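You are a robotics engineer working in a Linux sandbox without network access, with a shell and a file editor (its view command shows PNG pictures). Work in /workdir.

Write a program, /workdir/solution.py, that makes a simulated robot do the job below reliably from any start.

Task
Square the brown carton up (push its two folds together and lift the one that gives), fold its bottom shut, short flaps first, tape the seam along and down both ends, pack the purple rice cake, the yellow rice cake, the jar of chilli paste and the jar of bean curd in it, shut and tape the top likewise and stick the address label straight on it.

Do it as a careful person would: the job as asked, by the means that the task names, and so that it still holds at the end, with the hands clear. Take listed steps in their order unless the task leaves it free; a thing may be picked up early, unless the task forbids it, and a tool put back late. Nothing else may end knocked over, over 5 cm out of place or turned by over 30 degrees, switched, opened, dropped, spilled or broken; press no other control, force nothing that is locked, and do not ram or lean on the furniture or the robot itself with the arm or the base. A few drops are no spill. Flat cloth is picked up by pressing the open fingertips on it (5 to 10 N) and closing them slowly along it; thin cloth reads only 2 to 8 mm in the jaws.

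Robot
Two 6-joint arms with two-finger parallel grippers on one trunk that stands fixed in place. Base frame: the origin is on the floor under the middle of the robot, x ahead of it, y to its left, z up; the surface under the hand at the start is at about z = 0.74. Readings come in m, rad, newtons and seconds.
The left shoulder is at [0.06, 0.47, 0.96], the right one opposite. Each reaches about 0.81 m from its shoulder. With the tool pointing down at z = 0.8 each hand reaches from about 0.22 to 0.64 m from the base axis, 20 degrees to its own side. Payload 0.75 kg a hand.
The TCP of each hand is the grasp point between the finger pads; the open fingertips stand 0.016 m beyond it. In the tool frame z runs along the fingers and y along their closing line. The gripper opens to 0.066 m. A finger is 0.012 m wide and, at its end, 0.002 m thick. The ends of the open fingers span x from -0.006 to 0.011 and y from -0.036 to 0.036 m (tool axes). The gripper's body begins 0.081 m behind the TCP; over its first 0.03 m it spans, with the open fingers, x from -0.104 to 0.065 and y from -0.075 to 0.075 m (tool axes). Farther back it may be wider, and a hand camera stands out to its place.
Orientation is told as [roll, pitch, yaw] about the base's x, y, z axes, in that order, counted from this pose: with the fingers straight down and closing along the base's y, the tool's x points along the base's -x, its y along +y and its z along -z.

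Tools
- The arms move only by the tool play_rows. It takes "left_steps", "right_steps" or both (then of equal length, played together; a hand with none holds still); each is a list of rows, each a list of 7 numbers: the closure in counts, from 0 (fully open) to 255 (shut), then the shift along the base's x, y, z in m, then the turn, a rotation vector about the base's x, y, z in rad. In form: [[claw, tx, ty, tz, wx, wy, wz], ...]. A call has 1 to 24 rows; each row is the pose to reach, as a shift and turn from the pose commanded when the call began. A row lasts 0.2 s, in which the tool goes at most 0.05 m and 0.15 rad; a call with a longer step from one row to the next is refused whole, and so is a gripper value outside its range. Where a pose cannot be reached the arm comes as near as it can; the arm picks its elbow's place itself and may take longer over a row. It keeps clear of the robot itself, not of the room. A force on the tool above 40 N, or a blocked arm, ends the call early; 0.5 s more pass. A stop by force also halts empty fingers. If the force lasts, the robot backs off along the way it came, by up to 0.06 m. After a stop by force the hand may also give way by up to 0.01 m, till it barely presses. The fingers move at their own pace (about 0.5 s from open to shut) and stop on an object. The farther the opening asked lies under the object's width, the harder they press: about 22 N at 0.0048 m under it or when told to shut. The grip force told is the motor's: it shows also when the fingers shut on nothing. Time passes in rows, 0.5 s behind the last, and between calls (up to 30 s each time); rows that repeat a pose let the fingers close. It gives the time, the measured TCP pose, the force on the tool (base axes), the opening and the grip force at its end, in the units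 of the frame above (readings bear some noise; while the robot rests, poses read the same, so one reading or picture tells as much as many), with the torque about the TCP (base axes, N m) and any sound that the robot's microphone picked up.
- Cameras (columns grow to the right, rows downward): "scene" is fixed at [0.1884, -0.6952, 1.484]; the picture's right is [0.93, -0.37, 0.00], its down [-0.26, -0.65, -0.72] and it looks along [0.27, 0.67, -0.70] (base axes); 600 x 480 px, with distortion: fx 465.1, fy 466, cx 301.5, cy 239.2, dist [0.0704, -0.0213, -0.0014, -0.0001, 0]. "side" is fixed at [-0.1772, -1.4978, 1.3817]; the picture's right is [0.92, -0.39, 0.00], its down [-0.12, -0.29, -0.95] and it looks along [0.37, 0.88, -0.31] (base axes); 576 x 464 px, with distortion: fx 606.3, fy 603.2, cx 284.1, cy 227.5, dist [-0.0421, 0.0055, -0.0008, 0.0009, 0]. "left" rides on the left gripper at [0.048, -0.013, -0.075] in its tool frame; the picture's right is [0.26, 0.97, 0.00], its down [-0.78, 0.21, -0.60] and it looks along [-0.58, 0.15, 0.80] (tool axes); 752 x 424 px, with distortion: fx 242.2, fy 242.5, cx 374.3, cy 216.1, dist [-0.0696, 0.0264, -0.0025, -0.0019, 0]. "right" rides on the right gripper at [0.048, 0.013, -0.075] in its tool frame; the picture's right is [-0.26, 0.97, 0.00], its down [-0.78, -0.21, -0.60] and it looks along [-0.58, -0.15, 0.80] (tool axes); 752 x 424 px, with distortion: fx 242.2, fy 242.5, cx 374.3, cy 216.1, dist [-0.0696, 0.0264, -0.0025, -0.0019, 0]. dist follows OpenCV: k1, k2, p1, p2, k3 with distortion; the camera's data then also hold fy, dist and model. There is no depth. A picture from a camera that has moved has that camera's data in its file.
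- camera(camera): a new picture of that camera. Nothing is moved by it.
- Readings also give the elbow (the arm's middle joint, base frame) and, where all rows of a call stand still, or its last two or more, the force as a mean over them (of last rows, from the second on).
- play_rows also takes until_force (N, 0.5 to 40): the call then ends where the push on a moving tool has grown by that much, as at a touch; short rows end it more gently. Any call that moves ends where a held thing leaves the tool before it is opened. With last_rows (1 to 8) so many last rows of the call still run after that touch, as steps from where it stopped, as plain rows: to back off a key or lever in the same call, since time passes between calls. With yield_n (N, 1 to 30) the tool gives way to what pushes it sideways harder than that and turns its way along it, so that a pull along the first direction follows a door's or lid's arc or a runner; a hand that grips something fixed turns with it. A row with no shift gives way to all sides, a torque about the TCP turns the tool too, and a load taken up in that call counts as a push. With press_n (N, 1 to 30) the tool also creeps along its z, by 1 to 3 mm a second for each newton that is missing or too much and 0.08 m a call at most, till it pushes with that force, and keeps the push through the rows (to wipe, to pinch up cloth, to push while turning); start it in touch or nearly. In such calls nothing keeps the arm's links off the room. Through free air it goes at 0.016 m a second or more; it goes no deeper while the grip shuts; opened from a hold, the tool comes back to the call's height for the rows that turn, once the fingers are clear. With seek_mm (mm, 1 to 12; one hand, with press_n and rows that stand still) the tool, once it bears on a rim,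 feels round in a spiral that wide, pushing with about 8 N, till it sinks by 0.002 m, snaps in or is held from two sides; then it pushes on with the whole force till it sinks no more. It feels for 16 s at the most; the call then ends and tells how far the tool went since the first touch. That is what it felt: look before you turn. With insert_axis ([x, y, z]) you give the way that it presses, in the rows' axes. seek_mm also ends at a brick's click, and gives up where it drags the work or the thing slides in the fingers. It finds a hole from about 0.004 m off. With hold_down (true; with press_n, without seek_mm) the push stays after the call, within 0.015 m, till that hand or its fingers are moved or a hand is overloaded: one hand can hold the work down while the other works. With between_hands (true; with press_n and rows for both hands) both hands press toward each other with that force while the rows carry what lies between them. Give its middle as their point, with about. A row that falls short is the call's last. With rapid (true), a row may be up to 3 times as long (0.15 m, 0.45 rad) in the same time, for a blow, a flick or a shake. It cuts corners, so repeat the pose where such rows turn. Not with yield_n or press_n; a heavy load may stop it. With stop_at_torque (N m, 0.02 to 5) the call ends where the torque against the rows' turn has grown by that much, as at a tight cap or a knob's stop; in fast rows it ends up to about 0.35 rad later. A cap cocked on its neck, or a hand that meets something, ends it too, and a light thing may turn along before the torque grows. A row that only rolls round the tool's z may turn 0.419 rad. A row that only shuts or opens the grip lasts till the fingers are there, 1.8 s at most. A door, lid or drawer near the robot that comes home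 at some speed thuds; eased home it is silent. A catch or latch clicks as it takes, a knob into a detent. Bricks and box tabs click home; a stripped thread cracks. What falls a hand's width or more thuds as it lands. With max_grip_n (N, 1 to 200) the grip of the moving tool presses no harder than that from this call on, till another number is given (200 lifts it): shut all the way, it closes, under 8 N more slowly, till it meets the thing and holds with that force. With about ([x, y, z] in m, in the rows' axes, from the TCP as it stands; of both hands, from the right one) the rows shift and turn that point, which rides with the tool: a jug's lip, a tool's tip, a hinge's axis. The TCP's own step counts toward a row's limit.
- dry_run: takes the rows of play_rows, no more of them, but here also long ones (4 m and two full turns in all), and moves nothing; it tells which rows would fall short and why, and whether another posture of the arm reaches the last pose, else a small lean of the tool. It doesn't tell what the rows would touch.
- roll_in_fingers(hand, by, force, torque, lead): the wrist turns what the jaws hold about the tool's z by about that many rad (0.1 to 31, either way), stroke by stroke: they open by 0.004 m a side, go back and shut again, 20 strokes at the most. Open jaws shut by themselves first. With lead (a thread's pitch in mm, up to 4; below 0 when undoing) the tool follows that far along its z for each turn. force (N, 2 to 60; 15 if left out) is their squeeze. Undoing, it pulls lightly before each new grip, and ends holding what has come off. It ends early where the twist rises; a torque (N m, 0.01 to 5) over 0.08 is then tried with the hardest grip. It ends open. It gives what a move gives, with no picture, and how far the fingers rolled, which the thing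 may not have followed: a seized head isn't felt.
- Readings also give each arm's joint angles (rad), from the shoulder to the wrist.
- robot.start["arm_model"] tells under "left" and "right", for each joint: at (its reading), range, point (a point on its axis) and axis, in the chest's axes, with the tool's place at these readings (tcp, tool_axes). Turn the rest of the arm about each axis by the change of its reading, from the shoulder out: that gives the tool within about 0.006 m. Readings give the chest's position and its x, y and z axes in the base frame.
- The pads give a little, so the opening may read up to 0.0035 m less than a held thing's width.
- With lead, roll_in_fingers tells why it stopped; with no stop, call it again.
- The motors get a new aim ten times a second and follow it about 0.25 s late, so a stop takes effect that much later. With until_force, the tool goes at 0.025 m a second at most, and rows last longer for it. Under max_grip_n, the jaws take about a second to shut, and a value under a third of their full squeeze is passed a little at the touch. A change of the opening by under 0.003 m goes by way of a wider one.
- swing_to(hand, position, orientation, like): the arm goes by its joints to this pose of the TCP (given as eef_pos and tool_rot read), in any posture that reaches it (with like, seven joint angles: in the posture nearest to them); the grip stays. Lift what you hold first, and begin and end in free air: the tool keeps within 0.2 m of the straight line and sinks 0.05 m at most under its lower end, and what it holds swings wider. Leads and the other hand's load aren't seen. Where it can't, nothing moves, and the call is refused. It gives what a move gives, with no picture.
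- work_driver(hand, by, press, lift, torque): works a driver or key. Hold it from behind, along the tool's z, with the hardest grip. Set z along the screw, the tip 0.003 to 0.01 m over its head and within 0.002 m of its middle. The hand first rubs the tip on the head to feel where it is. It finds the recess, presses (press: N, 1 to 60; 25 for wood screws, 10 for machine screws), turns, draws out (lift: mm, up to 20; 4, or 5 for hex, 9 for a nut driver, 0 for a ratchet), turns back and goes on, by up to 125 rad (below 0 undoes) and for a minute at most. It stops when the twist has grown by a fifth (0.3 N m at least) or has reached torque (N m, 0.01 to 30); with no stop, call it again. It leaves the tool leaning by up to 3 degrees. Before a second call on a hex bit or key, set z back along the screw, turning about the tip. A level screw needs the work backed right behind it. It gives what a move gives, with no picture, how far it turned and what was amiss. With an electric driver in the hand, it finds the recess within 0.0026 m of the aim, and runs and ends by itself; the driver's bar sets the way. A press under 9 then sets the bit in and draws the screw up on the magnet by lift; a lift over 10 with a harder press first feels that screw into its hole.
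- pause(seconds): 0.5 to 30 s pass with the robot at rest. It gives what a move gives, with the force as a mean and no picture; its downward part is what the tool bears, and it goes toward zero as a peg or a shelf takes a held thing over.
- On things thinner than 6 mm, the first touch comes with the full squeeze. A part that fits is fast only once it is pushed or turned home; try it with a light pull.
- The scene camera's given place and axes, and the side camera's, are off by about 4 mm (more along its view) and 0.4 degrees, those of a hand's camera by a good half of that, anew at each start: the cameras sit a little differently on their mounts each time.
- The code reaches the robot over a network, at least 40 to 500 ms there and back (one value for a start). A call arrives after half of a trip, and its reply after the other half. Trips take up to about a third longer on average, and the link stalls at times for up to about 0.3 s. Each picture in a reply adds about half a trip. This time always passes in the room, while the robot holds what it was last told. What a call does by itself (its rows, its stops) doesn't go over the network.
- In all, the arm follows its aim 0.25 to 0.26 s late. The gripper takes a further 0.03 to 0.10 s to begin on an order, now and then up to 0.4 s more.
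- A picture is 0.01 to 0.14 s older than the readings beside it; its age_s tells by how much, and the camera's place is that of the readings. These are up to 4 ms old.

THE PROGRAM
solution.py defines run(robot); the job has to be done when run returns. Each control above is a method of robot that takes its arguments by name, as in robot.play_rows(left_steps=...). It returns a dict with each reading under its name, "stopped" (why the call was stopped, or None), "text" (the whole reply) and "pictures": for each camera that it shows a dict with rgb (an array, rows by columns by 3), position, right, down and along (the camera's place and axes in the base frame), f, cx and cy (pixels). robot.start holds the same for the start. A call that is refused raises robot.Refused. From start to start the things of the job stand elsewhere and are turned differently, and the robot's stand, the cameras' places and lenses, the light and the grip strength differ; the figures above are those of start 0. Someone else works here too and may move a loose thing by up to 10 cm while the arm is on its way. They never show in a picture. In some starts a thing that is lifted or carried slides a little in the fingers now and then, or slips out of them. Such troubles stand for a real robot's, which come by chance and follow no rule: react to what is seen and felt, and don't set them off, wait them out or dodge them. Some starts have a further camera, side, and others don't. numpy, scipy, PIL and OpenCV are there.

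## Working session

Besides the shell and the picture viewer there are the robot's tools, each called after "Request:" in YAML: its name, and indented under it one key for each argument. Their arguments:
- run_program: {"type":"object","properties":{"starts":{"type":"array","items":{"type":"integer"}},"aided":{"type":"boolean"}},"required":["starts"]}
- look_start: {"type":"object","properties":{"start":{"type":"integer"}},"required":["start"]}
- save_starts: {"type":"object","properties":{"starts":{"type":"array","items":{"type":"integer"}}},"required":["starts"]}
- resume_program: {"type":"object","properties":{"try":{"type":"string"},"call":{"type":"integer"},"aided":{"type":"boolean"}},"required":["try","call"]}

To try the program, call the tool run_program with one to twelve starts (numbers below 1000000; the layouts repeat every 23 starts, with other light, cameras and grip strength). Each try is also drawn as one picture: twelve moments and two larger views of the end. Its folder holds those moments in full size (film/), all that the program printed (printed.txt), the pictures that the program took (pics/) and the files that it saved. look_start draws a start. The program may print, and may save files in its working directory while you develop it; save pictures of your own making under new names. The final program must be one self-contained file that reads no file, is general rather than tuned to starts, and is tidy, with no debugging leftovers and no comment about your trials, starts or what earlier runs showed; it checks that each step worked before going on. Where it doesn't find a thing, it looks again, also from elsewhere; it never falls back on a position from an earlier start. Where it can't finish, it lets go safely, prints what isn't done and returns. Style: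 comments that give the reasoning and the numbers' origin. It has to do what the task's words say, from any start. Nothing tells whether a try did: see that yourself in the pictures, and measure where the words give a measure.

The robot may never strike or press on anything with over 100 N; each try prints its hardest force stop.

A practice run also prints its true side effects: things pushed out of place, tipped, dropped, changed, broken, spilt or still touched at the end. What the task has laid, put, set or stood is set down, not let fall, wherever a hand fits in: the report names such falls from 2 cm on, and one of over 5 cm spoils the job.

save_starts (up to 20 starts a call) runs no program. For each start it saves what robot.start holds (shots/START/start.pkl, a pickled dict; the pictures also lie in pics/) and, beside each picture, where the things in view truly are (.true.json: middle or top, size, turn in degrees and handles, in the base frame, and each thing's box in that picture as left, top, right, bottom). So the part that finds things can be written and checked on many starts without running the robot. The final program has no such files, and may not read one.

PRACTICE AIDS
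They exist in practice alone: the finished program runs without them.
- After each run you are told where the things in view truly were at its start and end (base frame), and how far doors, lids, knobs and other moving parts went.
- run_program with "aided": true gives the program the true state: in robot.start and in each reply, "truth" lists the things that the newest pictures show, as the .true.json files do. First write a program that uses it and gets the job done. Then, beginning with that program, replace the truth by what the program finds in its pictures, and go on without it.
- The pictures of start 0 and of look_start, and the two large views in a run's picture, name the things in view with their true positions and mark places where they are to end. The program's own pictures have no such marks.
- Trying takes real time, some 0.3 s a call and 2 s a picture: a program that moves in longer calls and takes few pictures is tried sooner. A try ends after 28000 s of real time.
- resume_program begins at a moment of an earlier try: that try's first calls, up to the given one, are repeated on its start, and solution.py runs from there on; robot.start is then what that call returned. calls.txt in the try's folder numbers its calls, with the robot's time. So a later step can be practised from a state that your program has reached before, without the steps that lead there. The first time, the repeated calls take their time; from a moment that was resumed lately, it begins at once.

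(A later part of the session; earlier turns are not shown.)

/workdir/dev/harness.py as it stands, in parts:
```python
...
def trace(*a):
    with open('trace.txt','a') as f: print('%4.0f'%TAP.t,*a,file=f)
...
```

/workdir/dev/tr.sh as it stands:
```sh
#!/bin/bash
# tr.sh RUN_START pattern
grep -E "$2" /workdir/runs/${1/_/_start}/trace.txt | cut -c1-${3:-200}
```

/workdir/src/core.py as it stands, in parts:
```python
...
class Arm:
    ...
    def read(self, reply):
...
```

```bash
cd /workdir; dev/tr.sh 079_12 ' carton \[' 150; cat > dev/cracks.py <<'E'
import glob,re,sys,numpy as np
for f in sorted(glob.glob('/workdir/runs/%s/trace.txt'%sys.argv[1])):
    L=open(f).read().split('\n'); att=[]; cur=None
    for l in L:
        m=re.match(r'\s*\d+ #\d+ part_the_layers:(\d+) (.*)',l)
        if m:
            if cur is None: cur=[]
            d={}
            for part in m[2].split(' | '):
                t=part.split(); d[t[0]]=[np.array(list(map(float,x[1:].split(',')))) for x in t[1:4]]
            cur.append((int(m[1]),d))
        elif cur and ('did not part' in l or 'raise_the' in l or 'open_up' in l): att.append((cur,'did not part' not in l)); cur=None
    for cur,ok in att:
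        both=[(n,d) for n,d in cur if len(d)==2]; ns=sorted(set(n for n,_ in both))
        lift=[n for n in ns if sum(m==n for m,_ in both)>=4 and [d for m,d in both if m==n][-1]['r'][0][2]>790]
        if not lift: continue
        li=[d for n,d in both if n==lift[0]]; k=[i for i,(n,_) in enumerate(both) if n==lift[0]][0]; c=both[k-1][1]
        table=min(d['r'][0][2] for n,d in both[:k] if d['r'][2][2]>5) if any(d['r'][2][2]>5 for n,d in both[:k]) else 0
        sp=lambda d:np.linalg.norm(d['r'][0]-d['l'][0])
        print(f.split('/')[-2].replace('_start','_'),'OK ' if ok else 'no ','rise %.1f'%(c['r'][0][2]-table),'table %.1f'%table,'span %.0f'%sp(c),'then',*['%.0f'%(sp(d)-sp(c)) for d in li],'Fy',*['%.0f/%.0f'%(d['l'][2][1],d['r'][2][1]) for d in [c]+li[:3]],'ex %.0f %.0f'%(c['l'][1][0],c['r'][1][0]))
E
python3 dev/cracks.py '07[3-8]*'
```

```text
 202 carton [ 0.407 -0.076] [-91.  -0.  -1.  -1.   2.  -3.] 564/0.89 true u4 v2 yaw-1 tilt90 bbf=-0 bw=89 fbf=0 lbf=-0 ltf=-0 lw=91 rbf=1 rtf=0 rw=91
 218 carton [ 0.423 -0.035] [-34.  11.  -2.  -2.   2.  -0.] 559/0.87 true u-15 v-2 yaw0 tilt90 bbf=-0 bw=101 fbf=2 ftf=1 lbf=-0 ltf=-0 lw=79 rbf=1 rw=
 238 carton [ 0.412 -0.028] [-35.  13.  -2.  -1.   2.   0.] 558/0.91 true u-17 v-3 yaw0 tilt90 bbf=-0 bw=103 fbf=2 ftf=1 lbf=-0 ltf=-0 lw=77 rbf=1 rw=
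 257 carton [ 0.418 -0.022] [-46.   0.  -2.   0. -32. -17.] 554/0.91 true u-1 v-1 yaw-1 tilt90 bbf=-14 bw=90 fbf=-32 ftf=-1 lbf=-0 ltf=-0 lw=90 rbf=1 
 275 carton [ 0.391 -0.074] [-90.   1.  -2.  -1. -33. -17.] 557/0.94 true u2 v-1 yaw-0 tilt90 bbf=-14 bw=91 fbf=-32 lbf=-0 ltf=-0 lw=89 rbf=1 rtf=0 rw
 308 carton [ 0.392 -0.075] [-89.   1.  90.  90. -33. -17.] 481/0.82 true u-2 v-2 yaw-1 tilt90 bbf=-14 bw=91 fbf=-32 lbf=94 ltf=-0 lw=89 rbf=93 rtf=0 
 329 carton [ 0.387 -0.068] [-32.   3.  90.  90. -33. -15.] 564/0.81 true u0 v-3 yaw0 tilt90 bbf=-13 bw=92 fbf=-32 ftf=0 lbf=94 ltf=-0 lw=88 rbf=93 rw
073_0 OK  rise 4.9 table 742.6 span 405 then -0 -0 -4 -7 Fy 10/-10 13/-12 18/-14 25/-20 ex 1 1
073_11 OK  rise 4.4 table 741.3 span 404 then 0 0 -4 -7 Fy 10/-9 11/-9 18/-16 23/-18 ex -1 0
073_12 OK  rise 7.0 table 744.3 span 403 then 0 -0 -4 -7 Fy 4/-7 9/-9 14/-14 21/-17 ex 4 4
073_16 OK  rise 7.3 table 744.8 span 401 then -0 -0 -5 -7 Fy 10/-9 12/-10 17/-14 20/-18 ex 2 4
073_2 OK  rise 6.4 table 744.3 span 402 then -0 -0 -4 -7 Fy 1/-6 2/-8 8/-12 12/-13 ex -11 1
073_2 OK  rise 6.7 table 744.3 span 402 then -1 -3 -5 -8 Fy 9/-8 12/-10 18/-12 20/-18 ex 1 4
073_3 OK  rise 5.8 table 741.2 span 398 then 0 1 -4 -7 Fy 10/-8 14/-10 18/-15 21/-18 ex 0 1
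073_5 OK  rise 6.3 table 744.5 span 412 then -1 -3 -4 -8 Fy 12/-6 4/-9 10/-13 14/-17 ex 3 -1
073_5 no  rise 4.4 table 744.4 span 388 then -0 -57 -81 -73 Fy 10/-8 8/-3 4/-1 2/0 ex -1 2
073_5 OK  rise 1.3 table 744.5 span 413 then -2 -6 -9 -14 Fy 9/-6 3/-7 11/-11 16/-16 ex 3 -3
073_5 OK  rise 6.2 table 744.8 span 413 then -3 -6 -10 -15 Fy 13/-7 3/-8 10/-12 15/-14 ex 4 0
073_7 OK  rise 5.9 table 744.1 span 402 then 1 0 -4 -7 Fy 2/-8 10/-8 14/-15 21/-18 ex 1 3
073_9 OK  rise 5.4 table 745.0 span 407 then 0 1 -3 -6 Fy 10/-8 13/-10 18/-15 23/-18 ex 0 2
074_0 OK  rise 3.2 table 742.5 span 407 then -0 -0 -4 -7 Fy 12/-3 6/-8 13/-14 19/-17 ex 3 -5
074_11 no  rise 1.6 table 741.1 span 405 then 0 1 1 2 Fy 3/-8 7/-8 13/-15 17/-21 ex 2 0
074_11 OK  rise 6.2 table 741.2 span 405 then 1 1 -3 -6 Fy 3/-9 12/-11 20/-16 22/-18 ex 2 4
074_12 OK  rise 5.0 table 744.3 span 404 then 0 0 -4 -6 Fy 3/-8 9/-9 14/-13 18/-18 ex 5 3
074_12 OK  rise 4.0 table 744.6 span 404 then -0 -2 -4 -7 Fy 13/-7 13/-10 18/-14 23/-18 ex -2 3
074_14 OK  rise 5.2 table 742.6 span 401 then 0 1 -3 -6 Fy 9/-8 12/-10 15/-16 21/-18 ex 1 2
074_2 no  rise 5.8 table 744.8 span 403 then -26 -54 -77 -66 Fy 10/-4 -3/0 0/0 0/-1 ex -5 -2
074_2 no  rise 3.2 table 744.4 span 402 then -1 -1 -1 -1 Fy 3/-8 7/-10 10/-16 22/-21 ex 4 -1
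074_2 no  rise 8.4 table 744.2 span 402 then -31 -53 -74 -64 Fy 0/-7 -1/0 -2/-1 2/-1 ex -6 1
074_2 OK  rise 4.3 table 744.5 span 402 then -0 -1 -5 -7 Fy 6/-8 10/-8 17/-14 19/-17 ex 3 -1
074_5 OK  rise 5.2 table 744.6 span 413 then -0 0 -4 -7 Fy 14/-7 4/-11 9/-13 16/-18 ex 4 -1
076_1 OK  rise 4.0 table 742.3 span 402 then -0 -0 -4 -7 Fy 3/-7 7/-8 11/-14 17/-19 ex 2 1
076_12 OK  rise 6.6 table 744.2 span 403 then 0 0 -4 -6 Fy 1/-8 12/-9 17/-14 25/-18 ex 3 6
076_14 OK  rise 4.1 table 742.6 span 400 then 1 1 -4 -6 Fy 13/-8 11/-10 20/-15 25/-17 ex 0 2
076_2 OK  rise 3.9 table 744.2 span 402 then -0 -1 -5 -8 Fy 6/-5 2/-9 8/-14 13/-16 ex -11 -3
076_2 no  rise 5.6 table 744.4 span 381 then -35 -61 -85 -71 Fy 3/-1 5/0 4/0 1/0 ex -18 -2
076_2 no  rise 7.2 table 744.6 span 364 then -21 -35 -42 -44 Fy 5/-2 7/-5 9/-9 4/-12 ex -16 2
076_2 OK  rise 7.7 table 744.7 span 402 then -1 -4 -6 -9 Fy 1/-7 0/-9 6/-13 14/-17 ex -10 1
076_5 OK  rise 5.0 table 744.7 span 412 then -0 -3 -4 -7 Fy 10/-7 11/-9 15/-14 20/-19 ex -1 0
076_6 OK  rise 5.1 table 742.3 span 401 then -0 -0 -5 -7 Fy 3/-9 6/-10 13/-15 19/-18 ex 2 4
077_1 OK  rise 3.5 table 742.8 span 402 then 0 0 -3 -7 Fy 10/-8 11/-11 17/-16 24/-18 ex 1 -2
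077_12 OK  rise 5.8 table 744.3 span 403 then 0 0 -4 -6 Fy 11/-9 15/-10 19/-14 24/-18 ex -2 3
077_6 OK  rise 6.2 table 742.3 span 401 then 0 0 -4 -7 Fy 11/-6 14/-9 18/-16 24/-17 ex 0 4
078_1 no  rise 2.2 table 742.5 span 402 then 0 0 -0 1 Fy 9/-9 11/-10 17/-15 22/-21 ex 1 -1
078_1 OK  rise 3.4 table 743.0 span 401 then 0 1 -3 -6 Fy 11/-8 11/-11 18/-15 20/-18 ex -1 2
078_10 OK  rise 5.1 table 743.3 span 405 then 0 0 -4 -7 Fy 2/-8 11/-9 17/-13 20/-17 ex 0 2
078_12 OK  rise 7.1 table 743.8 span 403 then 0 0 -4 -7 Fy 10/-9 10/-9 17/-16 19/-16 ex 4 4
078_13 OK  rise 3.1 table 744.5 span 411 then -1 -2 -6 -9 Fy 18/-1 6/-7 13/-13 17/-15 ex 3 -4
078_14 OK  rise 5.2 table 742.3 span 401 then 0 1 -4 -6 Fy 10/-8 11/-10 16/-14 22/-18 ex 1 2
078_8 no  rise 5.9 table 743.7 span 399 then 1 -0 -2 -5 Fy 12/-8 15/-12 22/-14 20/-19 ex -1 4
078_8 no  rise 2.9 table 743.7 span 398 then -0 -1 -2 -5 Fy 14/-9 13/-10 20/-15 21/-20 ex -1 3
078_8 no  rise 5.5 table 743.7 span 409 then -41 -64 -90 -77 Fy 8/-1 -3/0 -4/-1 2/0 ex 4 -1
078_8 no  rise 5.8 table 743.8 span 399 then -0 -1 -2 -5 Fy 11/-7 14/-9 16/-14 18/-17 ex -1 4
078_8 OK  rise 4.7 table 743.8 span 399 then -0 -1 -3 -6 Fy 12/-8 12/-9 16/-14 20/-19 ex 2 0
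```

```bash
cd /workdir; cat solution.py; wc -l src/*.py; ls runs | tail -20
```

```text
import sys; sys.path.insert(0,'/workdir/dev')
from watch import *
def run(robot):
    watch()
    run_stages(robot,STAGES,Worker,resume=('runs/078_start12','stand'),until='bottom')
   243 src/core.py
   294 src/eyes.py
   211 src/fold.py
   173 src/goods.py
    44 src/job.py
    93 src/label.py
   147 src/motion.py
    50 src/pack.py
   204 src/room.py
   189 src/sight.py
   272 src/square.py
   265 src/tape.py
  2185 total
074_start2
074_start5
075_start12
076_start1
076_start12
076_start14
076_start2
076_start5
076_start6
077_start1
077_start12
077_start14
077_start6
078_start1
078_start10
078_start12
078_start13
078_start14
078_start8
079_start12
```

```bash
cd /workdir; cat src/header.txt; cat src/core.py src/sight.py
```

```text
"""Square a carton up, fold and tape its bottom, pack it, fold and tape its top and label it.

The arms are soft and their readings are off by some millimetres and degrees, so every contact is
made with a known push, and things are measured again by the hand that is about to touch them."""

import copy
import itertools

import cv2
import numpy as np
from scipy.optimize import least_squares
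from scipy.spatial import ConvexHull
from scipy.spatial.transform import Rotation

# ---------------------------------------------------------------- geometry

X, Y, Z = np.eye(3)
DOWN = np.diag([-1.0, 1.0, -1.0])       # the tool's axes at roll = pitch = yaw = 0


def vec(*values):
    return np.array(values, float)


def unit(v):
    return np.asarray(v, float) / np.linalg.norm(v)


def cos_sin(degrees):
    return np.cos(np.radians(degrees)), np.sin(np.radians(degrees))


def rot(v):
    return cv2.Rodrigues(np.asarray(v, float))[0]


def turn(axis, degrees):
    return rot(unit(axis) * np.radians(degrees))


def rotvec(R):
    return Rotation.from_matrix(R).as_rotvec()


def slerp(R0, R1, t):
    return rot(rotvec(R1 @ R0.T) * t) @ R0


def heading(v):
    return np.degrees(np.arctan2(v[1], v[0]))


def wrap(degrees, period=360):
    return (degrees + period / 2) % period - period / 2


def frame(z, x):
    """Tool axes with the fingers along z and the tool's x as near to x as may be."""
    z = unit(z)
    x = unit(x - z * (x @ z))
    return np.column_stack([x, np.cross(z, x), z])


def lean(toward, degrees):
    """The direction that is tilted from straight down toward a level direction."""
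    c, s = cos_sin(degrees)
    return toward * s - Z * c


class Failed(Exception):
    """A step did not work."""


class Slipped(Failed):
    """What a hand held has left it."""


# ---------------------------------------------------------------- the arms

# Link lengths and joint ranges as robot.start["arm_model"] gives them, without its idle third joint.
UPPER_ARM, FOREARM, HAND = vec(0.05955, 0, 0.3), 0.3, 0.1998
JOINT_LOW = vec(-3.054, -1.815, 0.035, -3.054, -1.833, -3.054)
JOINT_HIGH = vec(3.054, 1.222, 3.107, 3.054, 2.199, 3.054)
# Each joint is a spring (N m/rad) with a dead band from friction (rad), and sags under the weight
# (N) of the hand, the forearm and the upper arm: fitted to the joint readings under known loads.
STIFFNESS = vec(78, 265, 227, 55, 95, 20)
DEAD_BAND = vec(0.0038, 0.0105, 0.0095, 0.0035, 0.0033, 0.005)
LINK_WEIGHTS = vec(2.2, 8.0, 13.0)
REACH = 0.592                          # from the shoulder to the wrist, with the elbow still bent
FINGERTIP = vec(0, 0, 0.016)            # tool frame
TOE, HEEL = FINGERTIP - X * 0.006, FINGERTIP + X * 0.006        # its two corners
FULL_OPENING = 0.066


class Way:
    """Where a hand is to be: the tool point `point` at `at`, pushing with the force `push`."""

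    def __init__(self, at, R, point=(0, 0, 0), push=(0, 0, 0), gap=None):
        self.R, self.point, self.push, self.gap = R, vec(*point), vec(*push), gap
        self.p = at - R @ self.point

    @property
    def at(self):
        return self.p + self.R @ self.point

    def moved(self, by=0, push=None, gap=None):
        return Way(self.at + by, self.R, self.point, self.push if push is None else push, gap)

    def toward(self, other, t):
        """The way point at the fraction t; the tool turns about the other's tool point."""
        start = self.p + self.R @ other.point
        return Way(start + (other.at - start) * t, slerp(self.R, other.R, t), other.point,
                   self.push + (other.push - self.push) * t, other.gap)


def listed(paths):
    """{arm: way point}, {arm: [way points]} or [{arm: way point}, ...] as {arm: [way points]}."""
    if isinstance(paths, list):
        return {arm: [ways[arm] for ways in paths] for arm in paths[0]}
    return {arm: [path] if isinstance(path, Way) else path for arm, path in paths.items()}


class Arm:
    """One arm's readings, its kinematics and what it must be told to stand at a way point."""

    def __init__(self, name, start):
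        self.name = name
        self.side = 1.0 if name == "left" else -1.0
        self.shoulder = vec(0.06, 0.47 * self.side, 0.96)
        self.empty()
        self.bias = np.zeros(6)                 # what the spring model misses, learnt on the way
        self.read(start)
        self.gap = FULL_OPENING
        self.rebase()
        # At rest the arm already hangs below its command by the sag.
        self.command = self.fk(self.q + self.sag(self.q, self.goal))[:2]
        self.slack, self.adrift = np.zeros(6), False

    def carry(self, thing, weight, centre, points):
        """Take note of a load: its weight, its centre and the points that span it, in the tool frame."""
        self.held, self.load, self.carried = thing, (weight, centre), np.column_stack([points, np.zeros(len(points))])

    def empty(self):
        self.carry(None, 0.0, np.zeros(3), np.zeros((0, 3)))

    def read(self, reply):
        self.p = vec(*reply[self.name + "_eef_pos"])
        self.R = Rotation.from_euler("xyz", reply[self.name + "_tool_rot"]).as_matrix() @ DOWN
        self.force = vec(*reply[self.name + "_wrist_force"])
        self.torque = vec(*reply[self.name + "_wrist_torque"])
        self.width = reply[self.name + "_grip_width"]
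        joints = np.delete(reply[self.name + "_joint angles"], 2)
        self.q = self.nearest(self.p, self.R, joints, margin=-0.1)
        if self.q is None or np.abs(self.q - joints).max() > 0.05:
            self.q = joints

    def rebase(self):
        """After a stop the command lies near the measured pose; the next free move tells how near."""
        self.command, self.adrift = (self.p, self.R), True
        self.goal, self.q_goal = Way(self.p, self.R), self.q
        self.slack = np.clip(-self.sag(self.q, self.goal), -DEAD_BAND, DEAD_BAND)

    def point(self, local):
        return self.p + self.R @ local

    def behind(self):
        """By how much the hand has stayed behind its way point."""
        return self.goal.at - self.point(self.goal.point)

    def fk(self, q):
        """TCP, tool axes, the joints' places and the joints' axes."""
        s = -self.side
        R0 = rot(Z * s * q[0])
        R1 = R0 @ rot(Y * q[1])
        R2 = R1 @ rot(Y * q[2])
        R3 = R2 @ rot(Z * s * q[3])
        R = R3 @ rot(Y * q[4]) @ rot(Z * s * q[5])
        elbow = self.shoulder + R1 @ UPPER_ARM
        wrist = elbow + R2[:, 2] * FOREARM
        places = np.array([self.shoulder, self.shoulder, elbow, wrist, wrist, wrist])
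        axes = np.array([Z * s, R0[:, 1], R0[:, 1], R2[:, 2] * s, R3[:, 1], R[:, 2] * s])
        return wrist + R[:, 2] * HAND, R, places, axes

    def ik(self, p, R, margin=0.0):
        """The postures (elbow up, wrist bent either way) that reach the pose."""
        s = -self.side
        w = p - R[:, 2] * HAND - self.shoulder
        upper, offset = np.linalg.norm(UPPER_ARM), np.arctan2(UPPER_ARM[0], UPPER_ARM[2])
        c = (w @ w - upper ** 2 - FOREARM ** 2) / (2 * upper * FOREARM)
        if abs(c) > 1:
            return []
        bend, swing = np.arccos(c), np.arctan2(w[1], w[0])
        q1 = np.arctan2(np.hypot(w[0], w[1]), w[2]) - offset - np.arctan2(
            FOREARM * np.sin(bend), upper + FOREARM * c)
        M = (rot(Z * swing) @ rot(Y * (q1 + bend + offset))).T @ R
        postures = [vec(s * swing, q1, bend + offset, s * np.arctan2(k * M[1, 2], k * M[0, 2]),
                        k * np.arccos(np.clip(M[2, 2], -1, 1)), s * np.arctan2(k * M[2, 1], -k * M[2, 0]))
                    for k in (1, -1)]
        # A change of the pose moves the shoulder's pitch about a third as much as the other joints.
        margin = margin * vec(1, 0.35, 1, 1, 1, 1)
        return [q for q in postures if np.all(q > JOINT_LOW + margin) and np.all(q < JOINT_HIGH - margin)]

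    def nearest(self, p, R, like, margin=0.0):
        return min(self.ik(p, R, margin), key=lambda q: np.abs(q - like).sum(), default=None)

    def posture(self, way, margin=0.0):
        """The posture with the wrist bent forward, which leaves its joints the most room."""
        for q in self.ik(way.p, way.R, margin):
            if q[4] > 1.5 * margin:
                return q
        raise Failed("the %s hand cannot reach %s" % (self.name, np.round(way.p, 3)))

    def eased(self, way):
        """The way point with the hand leant toward the shoulder, by up to 12 degrees, if the arm is too short."""
        to_wrist, to_shoulder = way.p - way.R[:, 2] * HAND - way.at, self.shoulder - way.at
        a, b = np.linalg.norm(to_wrist), np.linalg.norm(to_shoulder)
        now, needed = np.degrees(np.arccos(np.clip([to_wrist @ to_shoulder, (a * a + b * b - REACH ** 2) / 2], -a * b, a * b) / (a * b)))
        if now <= needed:
            return way
        return Way(way.at, turn(np.cross(to_wrist, to_shoulder), min(now - needed, 12)) @ way.R, way.point, way.push, way.gap)

    def sag(self, q, way):
        """How far the joints give under the arm's weight, the load and the push."""
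        p, R, places, axes = self.fk(q)

        def torques(force, at):
            return np.einsum("ij,ij->i", np.cross(axes, at - places), force[None])

        hand, fore, upper = LINK_WEIGHTS
        moment = torques(Z * hand, p) + torques(way.push, p + R @ way.point)
        moment += torques(Z * self.load[0], p + R @ self.load[1])
        moment[:3] += torques(Z * (fore - hand), places[3])[:3]
        moment[:2] += torques(Z * (upper - fore), places[2])[:2]
        return moment / STIFFNESS

    def plan(self, ways):
        """For each way point its posture, the friction's state and the pose to command."""
        q, slack, plan = self.q_goal, self.slack, []
        for way in map(self.eased, ways):
            new = self.nearest(way.p, way.R, q)
            # Near a straight wrist joints 4 and 6 may swing against each other; elsewhere a jump
            # means that a joint has run out of its range.
            if new is None or np.abs(new - q).max() > (0.7 if abs(q[4]) > 0.3 else 2.0):
                raise Failed("the %s hand cannot reach %s" % (self.name, np.round(way.p, 3)))
            slack = np.clip(slack + 4 * (new - q), -DEAD_BAND, DEAD_BAND)
            q = new
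            plan.append((way, q, slack, self.fk(q + slack + self.bias + self.sag(q, way))[:2]))
        return plan
from core import *

# ---------------------------------------------------------------- pictures

DARK, LIGHT, GREEN, BROWN, CREAM, ORANGE, YELLOW, RED, PURPLE, PRINT = range(10)
# Typical (log red/green, log blue/green) of each surface once the greys are balanced.
SHADES = [(LIGHT, 0, 0), (LIGHT, 0.08, 0.08), (GREEN, -0.23, -0.17), (BROWN, 0.2, -0.25), (BROWN, 0.23, -0.42),
          (CREAM, 0.04, -0.21), (ORANGE, 0.42, -0.55), (ORANGE, 0.39, -0.85), (YELLOW, 0.14, -0.78),
          (YELLOW, 0.19, -1.2), (RED, 0.75, -0.08), (RED, 1.1, -0.2), (PURPLE, 0.33, 0.33), (PRINT, -0.55, -0.45)]


def chroma(rgb):
    light = np.log(cv2.GaussianBlur(rgb.astype(np.float32), (0, 0), 0.8) + 4)
    return light[..., [0, 2]] - light[..., [1]], light[..., 1]


def colour_cast(rgb):
    """The chroma of the picture's greys: walls, the robot and its fingers."""
    shade, light = chroma(rgb)
    shade, cast = shade[light > 3.6], np.zeros(2)
    for radius in (0.2, 0.12, 0.08):
        cast = np.median(shade[np.linalg.norm(shade - cast, axis=1) < radius], axis=0)
    return cast


def grow(mask, pixels):
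    """The mask widened, or with a negative count narrowed, by so many pixels."""
    disc = cv2.getStructuringElement(cv2.MORPH_ELLIPSE, (2 * abs(pixels) + 1,) * 2)
    return (cv2.dilate if pixels > 0 else cv2.erode)(mask.astype(np.uint8), disc) > 0


def blobs(mask, least):
    """The mask's connected pieces of at least so many pixels, the largest first."""
    count, labels, stats, _ = cv2.connectedComponentsWithStats(mask.astype(np.uint8))
    return [labels == k for k in 1 + np.argsort(-stats[1:, 4]) if stats[k, 4] >= least]


class View:
    """A picture with its camera and the colour class of each pixel."""

    def __init__(self, picture, cast, arm=None):
        self.rgb, self.mount = picture["rgb"], arm or "scene"
        self.position = vec(*picture["position"])
        self.axes = np.array([picture["right"], picture["down"], picture["along"]], float)
        self.lens = vec([picture["f"], 0, picture["cx"]], [0, picture.get("fy", picture["f"]), picture["cy"]], [0, 0, 1])
        self.dist = vec(*picture.get("dist", (0,) * 5))
        self.f = picture["f"]
        self.pivot = arm.p if arm else self.position
        shade, self.light = chroma(self.rgb)
        self.shade = shade - cast.astype(np.float32)
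        gaps = [(self.shade[..., 0] - a) ** 2 + (self.shade[..., 1] - b) ** 2 for _, a, b in SHADES]
        self.colour = np.array([name for name, _, _ in SHADES])[np.argmin(gaps, axis=0)]
        self.colour[(self.light < 3.1) & (self.colour != RED) | (self.light < 4.5) & (self.colour == LIGHT)] = DARK

    def shows(self, *colours):
        return np.isin(self.colour, colours)

    def rays(self, pixels):
        flat = cv2.undistortPoints(np.array(pixels, float).reshape(-1, 1, 2), self.lens, self.dist)[:, 0]
        rays = np.column_stack([flat, np.ones(len(flat))]) @ self.axes
        return rays / np.linalg.norm(rays, axis=1, keepdims=True)

    def on_level(self, pixels, z):
        rays = self.rays(pixels)
        return self.position + rays * ((z - self.position[2]) / np.minimum(rays[:, 2], -1e-3))[:, None]

    def project(self, points):
        """The pixels of the points; those behind the camera or far to its side land outside the picture."""
        local = (np.reshape(points, (-1, 3)) - self.position) @ self.axes.T
        x, y = (local[:, :2] / np.maximum(local[:, 2:], 1e-6)).T
        r2 = np.minimum(x * x + y * y, 4.0)
        k1, k2, p1, p2, _ = self.dist
        scale = 1 + k1 * r2 + k2 * r2 * r2
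        flat = np.column_stack([x * scale + 2 * p1 * x * y + p2 * (r2 + 2 * x * x),
                                y * scale + 2 * p2 * x * y + p1 * (r2 + 2 * y * y)])
        return np.where(r2[:, None] < 4.0, flat * np.diag(self.lens)[:2] + self.lens[:2, 2], -1e4)

    def sample(self, image, points, outside=0):
        """The image's values at the points."""
        x, y = np.round(self.project(points)).astype(int).T
        inside = (x >= 0) & (y >= 0) & (x < image.shape[1]) & (y < image.shape[0])
        values = np.full((len(x), *image.shape[2:]), outside, image.dtype)
        values[inside] = image[y[inside], x[inside]]
        return values.reshape(np.shape(points)[:-1] + image.shape[2:])

    def corrected(self, error):
        """The same picture with its camera turned about the pivot and shifted."""
        view, R = copy.copy(self), rot(error[:3])
        view.position, view.axes = self.pivot + error[3:] + R @ (self.position - self.pivot), self.axes @ R.T
        return view

    def outside(self, parts, rays):
        """By how many pixels each ray passes outside the convex parts; negative inside."""
        distance = np.full(len(rays), np.inf)
        for points in parts:
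            faces = ConvexHull(np.vstack([points - self.position, np.zeros(3)])).equations
            sides = faces[np.abs(faces[:, 3]) < 1e-9, :3]
            if len(sides):
                distance = np.minimum(distance, (rays @ sides.T).max(axis=1))
        return np.minimum(distance, 1) * self.f

    def silhouette(self, parts, margin=0):
        """The pixels that the parts cover, widened by a margin in pixels."""
        height, width = self.colour.shape
        grid = np.stack(np.meshgrid(np.arange(1.5, width, 4), np.arange(1.5, height, 4)), axis=-1)
        distance = self.outside(parts, self.rays(grid)).reshape(grid.shape[:2])
        return cv2.resize(distance, None, fx=4, fy=4)[:height, :width] < margin

    def outline(self, mask, behind=(GREEN,), count=240):
        """Pixels along the mask's border, which of them border on what can only lie behind the thing,
        and the choice of a model's parts that they outline."""
        to_mask, to_ground = (cv2.distanceTransform((~region).astype(np.uint8), cv2.DIST_L2, 5)
                              for region in (mask, grow(grow(self.shows(*behind) & ~mask, -1), 1)))
        # Blur leaves a fringe of mixed colour; the true edge runs along its middle.
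        fringe = to_mask + to_ground < 6.5
        contours, _ = cv2.findContours((mask | fringe & (to_mask < to_ground)).astype(np.uint8),
                                       cv2.RETR_EXTERNAL, cv2.CHAIN_APPROX_NONE)
        pixels = np.vstack([contour[:, 0] for contour in contours] + [np.zeros((0, 2), int)])
        pixels = pixels[::len(pixels) // count + 1]
        return self, pixels, to_ground[pixels[:, 1], pixels[:, 0]] < 3.5, list

    def cut_edges(self, within, count=80):
        """The same for the ends of a carton's flaps. They show the corrugation, which has contrast in all directions."""
        rows, columns = np.gradient(self.light)
        a, b, c = (cv2.GaussianBlur(product, (0, 0), 1.6) for product in (rows * rows, columns * columns, rows * columns))
        contrast = np.sqrt(np.maximum((a + b) / 2 - np.hypot((a - b) / 2, c), 0))
        least = max(0.018, 3 * np.median(contrast[within]))
        pixels = np.argwhere(within & (contrast > least) & (contrast > 0.8 * cv2.dilate(contrast, np.ones((5, 5)))))[:, ::-1]
        pixels = pixels[::max(len(pixels) // count + 1, 4)]
        return self, pixels, np.ones(len(pixels), bool), lambda parts: [flap[1::2] for flap in parts[1:]]


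class Fit:
    """A model laid over its outlines in one or more pictures.

    shape(*values) gives the model as convex point sets. The values begin at `guess` and are expected
    within `spread` of it. Each camera's pose error is an unknown too, within what the task states;
    the result is told as the `trusted` arm's readings would tell it. Pictures that an earlier fit
    has `aligned` are taken as they are."""

    def __init__(self, shape, guess, spread, outlines, trusted=None, aligned=False):
        outlines = [outline for outline in outlines if len(outline[1]) > 8]
        mounts = list(dict.fromkeys(view.mount for view, *_ in outlines))
        scales = np.reshape([[0.05] * 3 + [0.0005 if mount is trusted else 0.006] * 2 + [0.004] if isinstance(mount, Arm)
                             else [0.005] * 6 for mount in mounts], (-1, 6)) * (0.02 if aligned else 1)
        rays = [view.rays(pixels) for view, pixels, *_ in outlines]
        owner = [mounts.index(view.mount) for view, *_ in outlines]
        sure = np.concatenate([outline[2] for outline in outlines] + [np.zeros(0, bool)])
        guess, spread, size = vec(*guess), vec(*spread), len(guess)
        own = np.repeat(owner, [len(ray) for ray in rays])[:, None] == np.arange(len(mounts))

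        def misses(x, nudge=0):
            """How far outside the model each border pixel lies; as such it is half a pixel inside."""
            parts, errors = shape(*(guess + x[:size] * spread)), (x[size:].reshape(-1, 6) + nudge) * scales
            return np.concatenate([view.corrected(errors[k]).outside(choice(parts), ray @ rot(errors[k, :3]).T) + 0.6
                                   for (view, _, _, choice), ray, k in zip(outlines, rays, owner)] + [np.zeros(0)])

        # Gauss-Newton steps in units of the spreads, with ever less weight on pixels that lie far off.
        x, unknowns = np.zeros(size + scales.size), np.eye(size + scales.size)
        gap = misses(x)
        for tolerance in (16, 12, 8, 6, 4, 3, 2, 1.5, 1.5, 1.5) if outlines else ():
            by_value = np.array([misses(x + 0.01 * nudge) - gap for nudge in unknowns[:size]]).T
            by_error = np.array([misses(x, 0.01 * nudge) - gap for nudge in np.eye(6)]).T
            slopes = np.hstack([by_value, (own[:, :, None] * by_error[:, None]).reshape(len(gap), -1)]) / 0.01
            # A border on what may hide the thing only has to lie within it.
            weights = 0.36 * (sure | (gap > 0)) / (tolerance ** 2 + gap ** 2)
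            x = x - np.linalg.solve(slopes.T * weights @ slopes + unknowns, slopes.T * weights @ gap + x)
            gap = misses(x)
        self.values = guess + x[:size] * spread
        self.parts = shape(*self.values)
        self.errors = dict(zip(mounts, x[size:].reshape(-1, 6) * scales))
        self.support = int((np.abs(gap[sure]) < 2.5).sum())
        self.agreement = self.support / max((sure | (gap > 2.5)).sum(), 1)

    def corrected(self, view):
        return view.corrected(self.errors.get(view.mount, np.zeros(6)))


# ---------------------------------------------------------------- shapes

def box(centre, axes, size):
    signs = np.array(list(itertools.product((-0.5, 0.5), repeat=3)))
    return centre + (signs * size) @ np.transpose(axes)


def drum(centre, axes, rings):
    """A round body about the third axis, from its (height, radius) rings."""
    c, s = cos_sin(np.arange(0, 360, 15))
    return centre + np.vstack([np.column_stack([c * r, s * r, 0 * c + h]) for h, r in rings]) @ np.transpose(axes)
```

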